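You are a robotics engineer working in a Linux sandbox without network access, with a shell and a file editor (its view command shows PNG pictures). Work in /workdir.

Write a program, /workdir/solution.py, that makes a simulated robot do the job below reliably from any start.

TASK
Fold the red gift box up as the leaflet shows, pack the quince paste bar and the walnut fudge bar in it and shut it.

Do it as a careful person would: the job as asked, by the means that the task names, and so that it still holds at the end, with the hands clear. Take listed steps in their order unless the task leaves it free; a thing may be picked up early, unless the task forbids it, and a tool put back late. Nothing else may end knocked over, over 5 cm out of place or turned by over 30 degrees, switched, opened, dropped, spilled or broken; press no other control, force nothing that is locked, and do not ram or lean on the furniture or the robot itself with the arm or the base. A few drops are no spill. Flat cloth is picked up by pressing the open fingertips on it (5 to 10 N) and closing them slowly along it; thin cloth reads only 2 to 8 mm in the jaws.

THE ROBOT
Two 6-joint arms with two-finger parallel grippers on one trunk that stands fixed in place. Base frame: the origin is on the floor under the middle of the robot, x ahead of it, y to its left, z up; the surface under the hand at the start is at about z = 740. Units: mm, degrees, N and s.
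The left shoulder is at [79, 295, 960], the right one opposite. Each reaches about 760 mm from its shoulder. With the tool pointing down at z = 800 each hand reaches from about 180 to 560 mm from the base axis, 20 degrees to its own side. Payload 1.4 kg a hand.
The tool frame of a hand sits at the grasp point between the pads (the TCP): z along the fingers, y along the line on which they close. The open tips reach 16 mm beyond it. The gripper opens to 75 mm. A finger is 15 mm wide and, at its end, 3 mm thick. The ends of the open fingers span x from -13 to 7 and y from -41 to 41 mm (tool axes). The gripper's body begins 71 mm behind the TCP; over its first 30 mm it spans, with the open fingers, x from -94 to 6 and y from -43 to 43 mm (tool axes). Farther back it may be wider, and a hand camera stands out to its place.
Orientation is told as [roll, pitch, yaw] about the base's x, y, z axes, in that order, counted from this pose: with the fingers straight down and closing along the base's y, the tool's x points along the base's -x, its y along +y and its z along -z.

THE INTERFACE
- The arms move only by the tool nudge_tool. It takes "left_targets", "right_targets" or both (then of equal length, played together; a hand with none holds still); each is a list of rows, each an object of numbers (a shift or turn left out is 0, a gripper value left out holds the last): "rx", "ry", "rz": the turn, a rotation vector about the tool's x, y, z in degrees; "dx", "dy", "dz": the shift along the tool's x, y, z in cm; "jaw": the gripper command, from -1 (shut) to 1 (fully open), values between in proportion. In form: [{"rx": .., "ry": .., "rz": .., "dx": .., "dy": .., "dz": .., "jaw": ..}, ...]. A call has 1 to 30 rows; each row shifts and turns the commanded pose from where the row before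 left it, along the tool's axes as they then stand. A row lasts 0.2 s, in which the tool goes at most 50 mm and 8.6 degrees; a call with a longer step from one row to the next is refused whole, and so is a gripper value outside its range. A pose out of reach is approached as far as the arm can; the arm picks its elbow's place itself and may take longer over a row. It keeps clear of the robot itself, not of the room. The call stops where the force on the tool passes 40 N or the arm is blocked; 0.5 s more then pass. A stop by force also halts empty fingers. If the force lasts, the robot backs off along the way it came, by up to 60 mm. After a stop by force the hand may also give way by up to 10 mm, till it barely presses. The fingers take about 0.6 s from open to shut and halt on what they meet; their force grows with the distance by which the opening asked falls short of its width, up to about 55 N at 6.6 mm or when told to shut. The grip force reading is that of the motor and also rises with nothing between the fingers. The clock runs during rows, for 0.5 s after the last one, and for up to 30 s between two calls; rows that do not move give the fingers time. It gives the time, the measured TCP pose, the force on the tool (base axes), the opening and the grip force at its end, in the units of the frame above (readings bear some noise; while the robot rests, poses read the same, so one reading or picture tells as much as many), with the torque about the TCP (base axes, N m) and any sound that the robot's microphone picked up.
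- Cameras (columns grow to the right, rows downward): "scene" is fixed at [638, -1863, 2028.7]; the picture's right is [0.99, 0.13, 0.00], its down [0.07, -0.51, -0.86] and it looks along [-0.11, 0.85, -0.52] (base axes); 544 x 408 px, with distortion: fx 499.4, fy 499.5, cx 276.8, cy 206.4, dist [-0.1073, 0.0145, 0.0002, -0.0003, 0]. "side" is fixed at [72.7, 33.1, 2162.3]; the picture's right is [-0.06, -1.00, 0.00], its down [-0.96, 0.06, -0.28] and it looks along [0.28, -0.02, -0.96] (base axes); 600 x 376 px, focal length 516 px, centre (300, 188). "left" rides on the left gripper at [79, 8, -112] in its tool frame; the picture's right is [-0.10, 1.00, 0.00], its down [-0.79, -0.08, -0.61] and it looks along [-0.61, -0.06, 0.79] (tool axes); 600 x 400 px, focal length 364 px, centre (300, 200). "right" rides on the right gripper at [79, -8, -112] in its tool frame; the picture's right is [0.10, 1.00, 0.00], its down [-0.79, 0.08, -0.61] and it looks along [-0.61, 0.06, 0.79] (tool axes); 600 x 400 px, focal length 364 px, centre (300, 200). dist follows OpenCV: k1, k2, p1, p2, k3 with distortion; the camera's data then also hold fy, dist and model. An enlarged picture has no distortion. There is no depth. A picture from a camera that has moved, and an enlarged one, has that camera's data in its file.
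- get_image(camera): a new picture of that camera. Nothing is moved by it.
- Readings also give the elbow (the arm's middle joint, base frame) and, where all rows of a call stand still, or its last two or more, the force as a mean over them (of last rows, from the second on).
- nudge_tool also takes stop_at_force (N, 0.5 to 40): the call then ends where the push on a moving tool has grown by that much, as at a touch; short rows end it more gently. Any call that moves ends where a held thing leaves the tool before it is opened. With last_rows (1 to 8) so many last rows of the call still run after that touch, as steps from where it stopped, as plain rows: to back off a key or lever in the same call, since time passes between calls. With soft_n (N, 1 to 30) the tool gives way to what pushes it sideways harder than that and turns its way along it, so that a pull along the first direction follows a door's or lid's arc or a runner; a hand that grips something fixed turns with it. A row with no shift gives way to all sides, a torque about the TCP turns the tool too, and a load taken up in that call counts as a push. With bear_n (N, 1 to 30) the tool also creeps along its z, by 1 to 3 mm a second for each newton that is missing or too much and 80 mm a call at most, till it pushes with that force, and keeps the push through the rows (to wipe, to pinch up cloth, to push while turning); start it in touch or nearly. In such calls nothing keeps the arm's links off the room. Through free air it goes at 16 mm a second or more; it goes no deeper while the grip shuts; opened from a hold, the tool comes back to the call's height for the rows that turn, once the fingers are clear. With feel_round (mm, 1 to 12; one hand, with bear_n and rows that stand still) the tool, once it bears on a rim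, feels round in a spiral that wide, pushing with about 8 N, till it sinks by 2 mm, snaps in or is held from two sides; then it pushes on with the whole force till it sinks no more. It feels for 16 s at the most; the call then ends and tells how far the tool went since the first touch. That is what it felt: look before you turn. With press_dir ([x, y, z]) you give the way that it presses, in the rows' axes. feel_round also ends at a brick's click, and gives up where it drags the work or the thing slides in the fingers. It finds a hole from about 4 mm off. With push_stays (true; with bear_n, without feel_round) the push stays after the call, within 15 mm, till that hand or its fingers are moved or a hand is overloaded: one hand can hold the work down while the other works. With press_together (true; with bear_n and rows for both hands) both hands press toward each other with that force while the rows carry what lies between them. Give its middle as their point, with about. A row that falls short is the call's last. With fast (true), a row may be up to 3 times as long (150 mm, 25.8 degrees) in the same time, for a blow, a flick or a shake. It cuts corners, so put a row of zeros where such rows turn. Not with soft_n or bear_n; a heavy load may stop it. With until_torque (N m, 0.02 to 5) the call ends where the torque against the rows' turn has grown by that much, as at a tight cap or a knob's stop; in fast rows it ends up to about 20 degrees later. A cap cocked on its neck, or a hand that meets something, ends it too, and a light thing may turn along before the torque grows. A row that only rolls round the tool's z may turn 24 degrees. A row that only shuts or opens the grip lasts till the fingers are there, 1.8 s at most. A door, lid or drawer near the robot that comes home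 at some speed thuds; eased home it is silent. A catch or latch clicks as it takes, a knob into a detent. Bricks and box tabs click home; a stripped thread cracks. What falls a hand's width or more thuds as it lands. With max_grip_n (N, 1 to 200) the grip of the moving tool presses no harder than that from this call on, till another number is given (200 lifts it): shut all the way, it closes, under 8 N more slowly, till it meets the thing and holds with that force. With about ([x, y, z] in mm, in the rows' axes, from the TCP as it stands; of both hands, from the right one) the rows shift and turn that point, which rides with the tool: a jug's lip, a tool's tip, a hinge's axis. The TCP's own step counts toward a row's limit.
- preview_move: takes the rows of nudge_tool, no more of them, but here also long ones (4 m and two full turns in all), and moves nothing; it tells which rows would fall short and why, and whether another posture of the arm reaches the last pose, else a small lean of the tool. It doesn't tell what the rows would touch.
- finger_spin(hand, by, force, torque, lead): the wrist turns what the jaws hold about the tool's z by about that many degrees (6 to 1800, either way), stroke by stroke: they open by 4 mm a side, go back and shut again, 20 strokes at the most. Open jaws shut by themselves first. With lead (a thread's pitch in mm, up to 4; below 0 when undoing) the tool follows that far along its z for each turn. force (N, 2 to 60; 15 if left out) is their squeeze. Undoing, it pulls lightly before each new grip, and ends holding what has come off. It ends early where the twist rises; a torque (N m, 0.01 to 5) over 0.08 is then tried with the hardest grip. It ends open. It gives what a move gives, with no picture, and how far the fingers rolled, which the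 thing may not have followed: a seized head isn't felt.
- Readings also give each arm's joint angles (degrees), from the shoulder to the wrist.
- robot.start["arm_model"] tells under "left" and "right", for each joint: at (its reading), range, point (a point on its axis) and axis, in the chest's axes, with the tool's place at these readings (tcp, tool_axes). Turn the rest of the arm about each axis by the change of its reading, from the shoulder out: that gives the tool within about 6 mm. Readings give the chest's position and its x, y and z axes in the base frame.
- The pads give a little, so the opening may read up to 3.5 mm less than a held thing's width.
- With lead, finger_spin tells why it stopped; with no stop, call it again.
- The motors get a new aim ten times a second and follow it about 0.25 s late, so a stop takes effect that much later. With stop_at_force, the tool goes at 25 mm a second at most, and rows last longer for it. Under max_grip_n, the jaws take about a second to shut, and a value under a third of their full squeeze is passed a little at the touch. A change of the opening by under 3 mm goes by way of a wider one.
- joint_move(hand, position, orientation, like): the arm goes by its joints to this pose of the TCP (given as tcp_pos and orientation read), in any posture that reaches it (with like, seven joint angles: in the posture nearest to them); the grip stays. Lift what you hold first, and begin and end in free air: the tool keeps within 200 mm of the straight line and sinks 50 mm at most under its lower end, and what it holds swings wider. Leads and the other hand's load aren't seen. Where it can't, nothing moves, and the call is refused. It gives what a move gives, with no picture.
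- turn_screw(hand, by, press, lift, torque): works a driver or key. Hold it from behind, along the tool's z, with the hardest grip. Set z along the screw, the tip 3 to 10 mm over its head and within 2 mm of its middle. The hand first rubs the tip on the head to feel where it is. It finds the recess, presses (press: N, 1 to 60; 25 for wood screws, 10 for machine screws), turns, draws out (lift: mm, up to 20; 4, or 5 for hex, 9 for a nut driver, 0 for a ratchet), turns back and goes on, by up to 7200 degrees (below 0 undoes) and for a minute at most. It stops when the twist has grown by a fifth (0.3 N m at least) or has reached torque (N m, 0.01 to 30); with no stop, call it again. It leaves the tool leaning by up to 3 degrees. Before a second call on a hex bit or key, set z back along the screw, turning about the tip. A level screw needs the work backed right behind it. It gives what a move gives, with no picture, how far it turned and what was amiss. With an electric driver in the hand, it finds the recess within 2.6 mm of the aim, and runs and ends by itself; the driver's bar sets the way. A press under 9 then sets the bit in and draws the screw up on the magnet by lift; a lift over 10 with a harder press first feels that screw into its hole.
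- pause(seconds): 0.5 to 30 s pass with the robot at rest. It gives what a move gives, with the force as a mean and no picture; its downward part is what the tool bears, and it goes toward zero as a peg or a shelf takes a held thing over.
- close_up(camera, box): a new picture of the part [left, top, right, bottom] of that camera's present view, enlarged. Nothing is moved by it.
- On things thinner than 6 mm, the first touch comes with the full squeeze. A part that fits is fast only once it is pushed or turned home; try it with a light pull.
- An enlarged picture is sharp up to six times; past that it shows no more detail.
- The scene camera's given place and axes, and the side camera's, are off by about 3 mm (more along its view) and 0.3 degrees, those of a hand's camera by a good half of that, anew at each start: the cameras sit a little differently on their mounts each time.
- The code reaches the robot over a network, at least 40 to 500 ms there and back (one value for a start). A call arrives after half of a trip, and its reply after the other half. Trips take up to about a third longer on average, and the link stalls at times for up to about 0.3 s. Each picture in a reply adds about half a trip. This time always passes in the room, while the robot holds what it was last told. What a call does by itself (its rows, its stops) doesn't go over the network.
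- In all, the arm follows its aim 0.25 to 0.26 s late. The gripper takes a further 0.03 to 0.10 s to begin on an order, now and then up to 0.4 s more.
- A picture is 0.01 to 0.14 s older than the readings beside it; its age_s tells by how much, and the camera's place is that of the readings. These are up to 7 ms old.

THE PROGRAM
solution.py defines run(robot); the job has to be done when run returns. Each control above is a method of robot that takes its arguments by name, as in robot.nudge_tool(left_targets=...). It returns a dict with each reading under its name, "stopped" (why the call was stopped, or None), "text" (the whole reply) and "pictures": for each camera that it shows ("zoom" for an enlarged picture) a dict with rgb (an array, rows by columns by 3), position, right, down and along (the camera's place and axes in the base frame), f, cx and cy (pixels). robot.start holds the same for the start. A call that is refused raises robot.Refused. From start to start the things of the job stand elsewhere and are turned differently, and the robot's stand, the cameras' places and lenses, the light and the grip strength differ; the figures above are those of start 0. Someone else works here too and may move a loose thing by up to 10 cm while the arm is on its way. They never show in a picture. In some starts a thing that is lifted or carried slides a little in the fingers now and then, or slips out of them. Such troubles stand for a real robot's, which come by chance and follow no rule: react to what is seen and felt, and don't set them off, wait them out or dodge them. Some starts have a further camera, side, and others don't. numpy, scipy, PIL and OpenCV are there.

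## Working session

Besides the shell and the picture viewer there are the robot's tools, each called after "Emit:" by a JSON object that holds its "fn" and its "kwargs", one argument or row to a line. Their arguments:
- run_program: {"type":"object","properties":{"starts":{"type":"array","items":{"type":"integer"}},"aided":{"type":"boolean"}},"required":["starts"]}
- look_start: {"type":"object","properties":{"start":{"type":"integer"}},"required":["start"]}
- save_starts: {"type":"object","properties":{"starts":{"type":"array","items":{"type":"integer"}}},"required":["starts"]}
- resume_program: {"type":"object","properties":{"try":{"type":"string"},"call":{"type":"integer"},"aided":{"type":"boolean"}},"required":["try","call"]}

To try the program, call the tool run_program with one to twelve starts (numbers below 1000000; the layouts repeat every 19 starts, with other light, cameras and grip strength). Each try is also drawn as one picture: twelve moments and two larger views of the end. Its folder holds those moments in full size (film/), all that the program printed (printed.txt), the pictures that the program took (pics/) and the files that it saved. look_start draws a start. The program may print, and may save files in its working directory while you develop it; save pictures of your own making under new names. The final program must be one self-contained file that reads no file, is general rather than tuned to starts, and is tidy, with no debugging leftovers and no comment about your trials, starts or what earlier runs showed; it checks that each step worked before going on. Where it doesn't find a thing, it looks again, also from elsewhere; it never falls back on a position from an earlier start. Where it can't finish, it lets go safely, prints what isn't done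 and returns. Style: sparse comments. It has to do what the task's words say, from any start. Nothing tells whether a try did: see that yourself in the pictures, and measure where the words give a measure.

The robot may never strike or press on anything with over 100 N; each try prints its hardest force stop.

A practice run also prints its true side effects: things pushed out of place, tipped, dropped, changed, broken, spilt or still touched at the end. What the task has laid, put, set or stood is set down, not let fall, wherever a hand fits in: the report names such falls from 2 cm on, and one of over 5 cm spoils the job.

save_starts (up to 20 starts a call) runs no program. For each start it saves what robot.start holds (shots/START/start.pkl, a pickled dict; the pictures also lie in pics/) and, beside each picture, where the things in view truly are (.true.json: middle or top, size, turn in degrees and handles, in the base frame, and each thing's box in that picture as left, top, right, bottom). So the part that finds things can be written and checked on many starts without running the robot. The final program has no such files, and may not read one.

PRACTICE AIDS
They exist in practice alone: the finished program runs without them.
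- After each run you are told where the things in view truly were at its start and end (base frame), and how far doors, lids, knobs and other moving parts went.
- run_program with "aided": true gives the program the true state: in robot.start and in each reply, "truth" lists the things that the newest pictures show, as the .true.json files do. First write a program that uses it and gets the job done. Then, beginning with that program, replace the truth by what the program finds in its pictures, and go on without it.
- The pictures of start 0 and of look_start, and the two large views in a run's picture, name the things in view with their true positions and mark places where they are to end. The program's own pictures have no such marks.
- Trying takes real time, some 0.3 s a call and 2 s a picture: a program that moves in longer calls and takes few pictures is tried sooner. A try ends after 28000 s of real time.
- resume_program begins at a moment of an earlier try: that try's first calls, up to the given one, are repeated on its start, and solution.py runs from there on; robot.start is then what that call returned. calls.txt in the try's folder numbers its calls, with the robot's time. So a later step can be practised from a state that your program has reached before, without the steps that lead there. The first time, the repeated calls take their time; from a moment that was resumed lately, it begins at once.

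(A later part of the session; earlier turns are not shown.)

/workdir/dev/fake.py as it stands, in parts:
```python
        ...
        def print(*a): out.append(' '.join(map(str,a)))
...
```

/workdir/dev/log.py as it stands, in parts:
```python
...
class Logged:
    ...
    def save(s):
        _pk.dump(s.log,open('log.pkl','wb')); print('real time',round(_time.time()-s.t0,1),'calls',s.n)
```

```bash
cd /workdir && sed -n 1203,1420p solution.py
```

```text
        self.see_bar(arm, name)
        self.rig.swing({arm: arm.parked()})

    def place_blank(self):
        """Slides the blank along with a fingertip in each of two nooks."""
        box = self.box
        pair, end = plan_slide(self.arms, box, self.first_place, self.near, self.far)
        if pair is None:
            raise Failed('the blank cannot be reached')
        nooks, relief = dict(zip(self.arms, pair)), dict.fromkeys(self.arms, 0.0)

        def peg(arm, box, gap, w, push=(0, 0, 0), squeeze=0.0, speed=None):
            inward = arm.sign * unit(vec(*pair[1], 0) - vec(*pair[0], 0))
            p = box.at(*(vec(*nooks[arm], w) - inward * gap))
            return Step(p, arm.easy(p), push + squeeze * box.R @ inward, jaw=-1, speed=speed)
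        self.rig.swing({arm: peg(arm, box, 3, 70) for arm in nooks})
        self.rig.move({arm: [peg(arm, box, 3, 16)] for arm in nooks})
        self.glance(*nooks)
        self.rig.move({arm: [peg(arm, box, 3, -2, -3 * UP), peg(arm, box, -5, -2, -3 * UP, 4.5)] for arm in nooks}, 14)
        way = [slid(box, end, s) for s in np.linspace(0, 1, 3 + int(remaining(box, end) / 40))]
        for last, box in zip(way, way[1:]):
            drag = {arm: 4.5 * move / (np.linalg.norm(move) + 2) for arm, nook in nooks.items() for move in [box.at(*nook) - last.at(*nook)]}
            # On the way out, friction draws a lagging fingertip harder onto the table; it is relieved till it catches up.
            for _ in range(5):
                self.rig.move({arm: [peg(arm, box, -5, -2, drag[arm] + (relief[arm] - 3) * UP, 2.5)] for arm in nooks}, 60)
                lags = {arm: arm.distance(arm.step().at) - arm.distance(arm.point()) for arm in nooks}
                relief = {arm: np.clip(relief[arm] + (lags[arm] - 5) / 8, 0, 9) for arm in nooks}
                if max(lags.values()) < 12:
                    break
        self.rig.move({arm: [peg(arm, end, -5, -2, -3 * UP, 2.5), peg(arm, end, 0, 0, speed=20), peg(arm, end, 3, 10, speed=30),
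                             peg(arm, end, 10, 80)] for arm in nooks}, 150)
        self.box = end

    # The front and the back wall

    def wall_frames(self):
        return (Frame(self.box, (self.side, 0), (0, s), (0, v)) for s, v in ((1, 0), (1, -54.1), (-1, 54.1)))

    def covered(self, arm):
        """Whether card lies over the tip of the finger that works."""
        view, (p, R) = self.rig.look(arm), arm.pose()
        spots = [arm.tip + (-x, 2 * np.sign(arm.tip[1]), -z) for x in (0, 3) for z in (5, 7, 9)]
        return np.median(view.sample(view.red, view.project(p + spots @ R.T))) > 0.4

    def catch_edge(self, arm, F, x, radius, pitch):
        """Gets a finger under the far edge of a row of flat panels.

        The first stroke drags the edge up by friction, which leaves a gap that the second one finds."""
        def at(inward, height, roll, push=(0, 0, 0), speed=None):
            return F((x, inward - radius, height), hand(180, pitch, -roll), push, 1, PAD, speed)

        def engage(roll):
            self.rig.move({arm: [at(-10, 14, roll), at(-10, -2, roll, (0, 0, -2), 25), at(2, -3, roll, (0, 5, -2), 20), at(3, -3, roll, (0, 7.5, -2))]},
                          80, rest=2)
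            self.rig.move({arm: [at(3, -2, roll + 2, (0, 7.5, -0.5))]}, rest=0)
        for _ in range(4):
            engage(10)
            self.rig.move({arm: [at(3, 9, 20, (0, 7.5, 0.5), 20), at(6, 28, 20, (0, 7.5, 0)), at(14, 48, 20, (0, 7, 0))]}, 50)
            self.rig.move({arm: [at(4, 28, 14, (0, 3, 0), 60), at(-10, 26, 12, speed=40)]}, 100)
            engage(12)
            self.rig.move({arm: [at(3, 4, 26, (0, 7, 0.5)), at(3, 9, 36, (0, 7, 1.5)), at(6, 20, 46, (0, 4, 1), 50), at(26, 35, 54, speed=60)]}, 30)
            if self.covered(arm):
                return
            self.rig.move({arm: [at(-12, 30, 12)]}, 100)
        raise Failed('an edge of the blank could not be lifted')

    def push_wall(self, name, arm, holder, F, pitch, way, goal, least):
        """Bends a wall far over with the closed fingers and keeps it there till the crease has set."""
        def bend(radius, angle, roll, normal=0, inward=0):
            return F.under(-20, radius, angle, hand(180, pitch, -roll), inward, normal, jaw=-1, tip=TOE)

        def reached():
            _, y, z = F.local(arm.point())
            return np.degrees(np.arctan2(z - CARD / 2, -y)) - 3
        if self.box[name] > 60:
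            self.overbend[name] += max(3, 1.3 * (86 - self.box[name]))
        self.rig.move({arm: [bend(*point) for point in way] + [bend(54, 100, 45, 6), bend(55, 120, 44, 6.5), bend(55, 138, 44, 7, 1)]}, 70)
        held, force = holder.step(), 7
        target = (goal + self.overbend[name] + np.clip(reached(), 132, 142) + 10) / 2
        while force < 24 and (reached() < target - 2 or force < least + max(0, self.overbend[name] - 3)):
            force += 2.5
            self.rig.move({arm: [bend(55, 148, 44, force, force / 6)], holder: [held.but(push=-10 * UP)]}, 30)
        self.rig.move({arm: [arm.step().but(push=arm.push * (1 - 3 / force))]})
        self.rig.pause(5)
        self.rig.move({arm: [bend(55, 138, 44, 5, 1)], holder: [held]}, 40)
        self.rig.move({arm: [bend(54, 120, 44, 3), bend(54, 100, 45, 1), bend(54, 76, 45).but(speed=20), bend(120, 45, 40)]}, 60)

    def raise_back(self):
        lid_arm, front_arm = self.arms[::self.side]
        base, _, back = self.wall_frames()
        whole = Frame(self.box, (self.side, 0), (0, -1), (0, -54.1))
        on_front, on_base = (base((-30, v, CARD), hand(180, 5, roll), jaw=-1, tip=TOE) for v, roll in ((-72, -35), (-15, -54)))
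        pitch = max((5, 15, 25), key=lambda p: lid_arm.comfort(
            [back.under(-30, r, a, hand(180, p, -roll)) for r, a, roll in ((240, 0, 8), (255, 35, 48), (213, 95, 15))]) - 0.3 * p)

        def curl(radius, angle, roll, inward=0, normal=0, jaw=1, pitch=pitch, F=back):
            return F.under(-30, radius, angle, hand(180, pitch, -roll), inward, normal, jaw=jaw, tip=(7, -18.75 * (jaw + 1), 16.5))
        beside = curl(120, 13, 63, pitch=10, jaw=-1)
        if self.box['back'] > 30:
            self.rig.swing({front_arm: on_base.but(70 * UP), lid_arm: curl(270, 15, 52, jaw=-1)})
            self.hold(front_arm, on_base, 20)
            self.rig.move({lid_arm: [beside]}, 150)
        else:
            self.rig.swing({front_arm: on_front.but(70 * UP), lid_arm: back((-30, -240, 60), hand(180, pitch, -8), jaw=1, tip=PAD)})
            self.hold(front_arm, on_front, 20)
            self.catch_edge(lid_arm, back, -30, 229.4, pitch)
            # With the front wall held down, lifting all the rest breaks that wall's crease in.
            self.rig.move({lid_arm: [curl(207, 15, 54, 1), curl(318, 26, 52, 0, 1, F=whole), curl(316, 48, 48, 0, 1.5, F=whole)]}, 110, rest=15)
            self.rig.move({lid_arm: [curl(316, 30, 52, F=whole), curl(210, 22, 52)]}, 150)
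            self.rig.move({front_arm: [on_front.but(2 * UP), on_front.but(12 * UP, speed=15), on_front.but(35 * UP), on_base.but(35 * UP)]}, 100)
            self.expect(front=14)
            self.hold(front_arm, on_base, 20, glance=False)
            self.rig.move({lid_arm: [curl(210, 35, 52, 0, 1), curl(212, 50, 48, 0, 1.5), curl(213, 65, 38, 0, 2), curl(213, 80, 25, 0, 2),
                                     curl(213, 100, 12, 0, 2)]}, rest=8)
            self.rig.move({lid_arm: [curl(213, 80, 25), curl(213, 65, 37), curl(213, 50, 45), curl(218, 36, 48), curl(260, 30, 48),
                                     curl(240, 15, 52, jaw=-1), beside]}, 150)
            self.expect(back=42)
        self.push_wall('back', lid_arm, front_arm, back, 10, [(54, 28, 65), (53, 50, 62, 1), (53, 75, 52, 4)], 150, 17)
        self.expect(back=87, lid=-4, bearL=-10, bearR=-10)
        self.unhold(front_arm, 110)
        self.rig.move({lid_arm: [back((-70, -110, 230), hand(180, 20, -25))]}, 200)

    def raise_front(self):
        lid_arm, front_arm = self.arms[::self.side]
        base, front, _ = self.wall_frames()
        press, upright = (base((-35, 25, CARD), hand(180, 28, roll), jaw=-1, tip=END) for roll in (-12, 3))
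        self.rig.swing({front_arm: front.under(-20, 130, 20, hand(180, 5, -45), jaw=-1, tip=TOE),
                        lid_arm: base((-100, 10, 260), hand(180, 40, 0), jaw=-1)})
        above = press.but(base.R @ vec(-22, -18, 88))
        self.rig.move({lid_arm: [above]}, 200)
        self.hold(lid_arm, press, 18)
        self.rig.move({lid_arm: [lid_arm.step().but(R=upright.R)]})
        self.rig.move({front_arm: [front.under(-20, radius, angle, hand(180, 5, -52), jaw=-1, tip=TOE, speed=speed)
                                   for radius, angle, speed in ((90, 8, 70), (76, 4.5, 30), (55, 6, 18), (52, 16, 18))]})
        self.push_wall('front', front_arm, lid_arm, front, 5, [(52, 25, 50, 2), (52, 48, 48, 5), (53, 75, 47, 6)], 144, 9)
        self.expect(front=86, back=78, fearL=-10, fearR=-10)
        self.rig.move({lid_arm: [lid_arm.step().but(R=press.R)]})
        self.rig.move({lid_arm: [press.but(4 * UP), above.but(speed=160), press.but(-230 * press.R[:, 2], speed=160)]})

    def turn_box(self):
        """Takes the box by its front wall and sets it before the robot, the lid on the far side."""
        box, goal = self.box, self.second_place
        side = 1 if wrapped(box['yaw'] - goal['yaw']) > 0 else -1
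        arm, other = self.arms[::side]

        def grip(box, height=48, **more):
            return Frame(box, (side, 0))((-45, -57, height), hand(180, 15, 0), **more)
        self.rig.swing({arm: grip(box, 200, jaw=0.5).but(box.R @ vec(-40 * side, -15, 0)), other: other.parked()})
        self.rig.move({arm: [grip(box, 110), grip(box, speed=80), grip(box, jaw=-1)]}, 200, rest=3)
        if not 1 < arm.width < 6:
            raise Failed('the front wall is not in the fingers')
        self.rig.move({arm: [grip(slid(box, goal, s), 50) for s in np.linspace(0, 1, 7)] + [grip(goal)]}, 100)
        self.box = slid(box, goal, 1)
        self.rig.move({arm: [grip(goal, jaw=0.3), grip(goal, 130)]}, 150)

    def bring_back(self):
        """Sets the box before the robot again if it has strayed or its front wall leans in."""
        if remaining(self.box, self.second_place) > 50 or self.box['front'] > 93:
            self.unpin()
            self.turn_box()
            self.see(['back', 'front', 'lid'])

    # The ears and the side walls

    def side_frame(self, side):
        """The frame on a side wall's crease, its second axis inward; the arm on that side and the other one."""
        return Frame(self.box, (0, 1), (-side, 0), (side * 88.3, 0)), *self.arms[::-side]

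    def pin(self, side):
        """Holds the base down with the other arm, for the work on this side."""
        if self.pinned == side:
            return
        if self.pinned:
            self.unpin()
            self.see(['front', 'back'])
        self.bring_back()
        W, arm, other = self.side_frame(side)
        press = W((-13, 123, CARD), hand(180, 27, 12), jaw=-1, tip=END)
        self.rig.swing({arm: W((-30, -70, 170), hand(180, 25, -35), jaw=-1), other: press.but(-170 * press.R[:, 2] + 20 * UP)})
        self.rig.move({other: [press.but(-60 * press.R[:, 2])]}, 200)
        self.hold(other, press, 16)
        self.pinned = side

    def unpin(self):
        if self.pinned:
            self.unhold(self.side_frame(self.pinned)[2], 170)
        self.pinned = 0

    def open_ears(self, side):
        return [(name, s) for name, s in (('bear' + letter(side), 1), ('fear' + letter(side), -1)) if self.box[name] < 76]

    def fold_ears(self, side):
        self.pin(side)
        W, arm, _ = self.side_frame(side)
        for name, s in self.open_ears(side):
            def on(angle, force=0.0, speed=None):
                pitch = np.clip(16 + angle / 4.5, 16, 42) if s > 0 else np.clip(14 + angle / 3, 0, 14)
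                E, t = self.box.but(**{name: angle}).panels[name]
                p = E @ vec(side * (121.5 - 1.5 * s), s * 72, -5) + t
                p[2] = TABLE + 18 + np.clip(angle, 0, 100) / (20 - 7 * s)
                return Step(p, W((0, 0, 0), hand(180, pitch, -48)).R, force * E[:, 2], -1, speed=speed)

            def back(step, by):
                return step.but(W.R @ vec(0, -0.75, 0.65) * by)
            first = on(min(self.box[name], 0)).but(W.R @ vec(s * (25 if s > 0 else 38), 0, 0))
            self.rig.swing({arm: back(first, 90)})
            self.rig.move({arm: [first]}, 80)
            self.rig.move({arm: [on(0, 1.5), on(25, 2.5), on(50, 3.5), on(75, 3.5), on(100, 3.5), on(125, 3.5), on(146 + 6 * s, 3.3 + 0.6 * s)]}, 55)
            self.rig.pause(5)
            self.rig.move({arm: [on(115, 1.5), on(88, 0, 30), on(68, 0, 40), back(on(60), 90)]}, 120)
            self.expect(**{name: 90})

    def square_up(self, side):
        """Pushes the back and the front wall upright, till the ears stand on the base."""
        W, arm, _ = self.side_frame(side)

        def behind(v, out=0, force=0, speed=None):
            return W((v, 14 - out, 31 + 0.4 * out), hand(180, 25, -68), (-force, 0, 0), jaw=-1, tip=END, speed=speed)
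```

```bash
cd /workdir && cat > /tmp/fr.py <<'E'
import sys,re,glob
name=sys.argv[2] if len(sys.argv)>2 else 'front'
for d in sorted(glob.glob(f'/workdir/runs/{sys.argv[1]}_start*')):
    out=[];last=None
    for l in open(d+'/dev.txt'):
        if '|' not in l: continue
        m=re.search(r' %s=(-?[\d.]+)'%name,l.split('|')[1])
        if m:
            v=round(float(m.group(1)))
            if v!=last and v>70:
                tag=re.split(r' [lr] \d+',l)[0]
                out.append(f'{tag}:{v}')
            last=v
    print(d[-7:],', '.join(out))
E
python3 /tmp/fr.py 101 | cut -c1-520
```

```text
start79 pushed 135:138, pushed 142:145, held 143:147, front off:86, gripped:91, turned:90, pin:86, fearR:76, fearL:75, front up:87, home:86, pin:85
start80 pushed 134:138, pushed 141:145, pushed 143:148, held 144:149, front off:88, gripped:89, turned:90, pin:88, fearR:77, fearL:76, front up:88, home:87, light:86, open:84
start81 pushed 134:138, pushed 142:145, held 144:147, front off:87, gripped:89, turned:90, pin:87, fearR:77, front up:87, home:86, open:85
start83 pushed 135:138, pushed 143:144, held 143:146, front off:86, gripped:90, pin:86, fearR:79, fearL:77, fearL off:76, front up:87, home:86
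start86 pushed 134:137, pushed 141:144, pushed 143:147, held 144:148, front off:87, gripped:90, turned:91, pin:87, fearR:79, fearR off:78, fearL:79, front up:88, home:87, home:86
start88 pushed 132:138, pushed 138:144, pushed 141:148, held 142:149, front off:88, gripped:90, pin:88, fearR:80, fearL:79, front up:88, home:86
start89 pushed 135:138, pushed 143:144, held 144:146, front off:86, gripped:90, pin:86, fearR:76, front up:86
start90 pushed 135:137, pushed 142:143, pushed 145:145, held 145:146, front off:86, gripped:89, turned:90, pin:86, fearR:76, fearL:77, fearL off:76, front up:87, home:86, open:85
start91 pushed 134:138, pushed 142:145, pushed 144:148, held 145:149, front off:88, gripped:90, pin:88, fearR:78, fearL:77, fearL off:76, front up:88, home:86, open:85
start92 pushed 136:138, pushed 143:145, held 144:146, front off:86, gripped:89, turned:90, pin:86, fearR:76, fearL:75, front up:87, pin:86, open:85
start93 pushed 135:137, pushed 142:144, held 143:145, front off:85, gripped:90, turned:91, pin:85, fearR:75, fearL:76, front up:86, down:85
start94 pushed 134:138, pushed 141:145, pushed 144:148, held 144:149, front off:88, gripped:90, turned:91, pin:88, fearR:79, fearL:78, front up:89, home:87, light:86, open:85
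```

```bash
cd /workdir && python3 - <<'E'
import glob,os
from PIL import Image, ImageDraw
fs=sorted(glob.glob('runs/103_start208/pics/*.png'))
print([os.path.basename(f) for f in fs[-30:]])
sel=fs[-12:]
sheet=Image.new('RGB',(500*3,333*4))
for k,f in enumerate(sel):
    im=Image.open(f).convert('RGB').rotate(180).resize((500,333))
    ImageDraw.Draw(im).text((4,4),os.path.basename(f),fill=(0,255,0))
    sheet.paste(im,(500*(k%3),333*(k//3)))
sheet.save('/tmp/s208.png')
E
```

```text
['319_left.png', '320_right.png', '322_left.png', '325_left.png', '332_right.png', '338_left.png', '339_right.png', '341_right.png', '344_right.png', '351_left.png', '357_left.png', '358_right.png', '373_left.png', '374_right.png', '389_left.png', '390_right.png', '400_left.png', '401_right.png', '406_right.png', '409_right.png', '417_left.png', '418_right.png', '420_left.png', '421_right.png', '432_left.png', '433_right.png', '437_right.png', '440_right.png', '445_left.png', '446_right.png']
```

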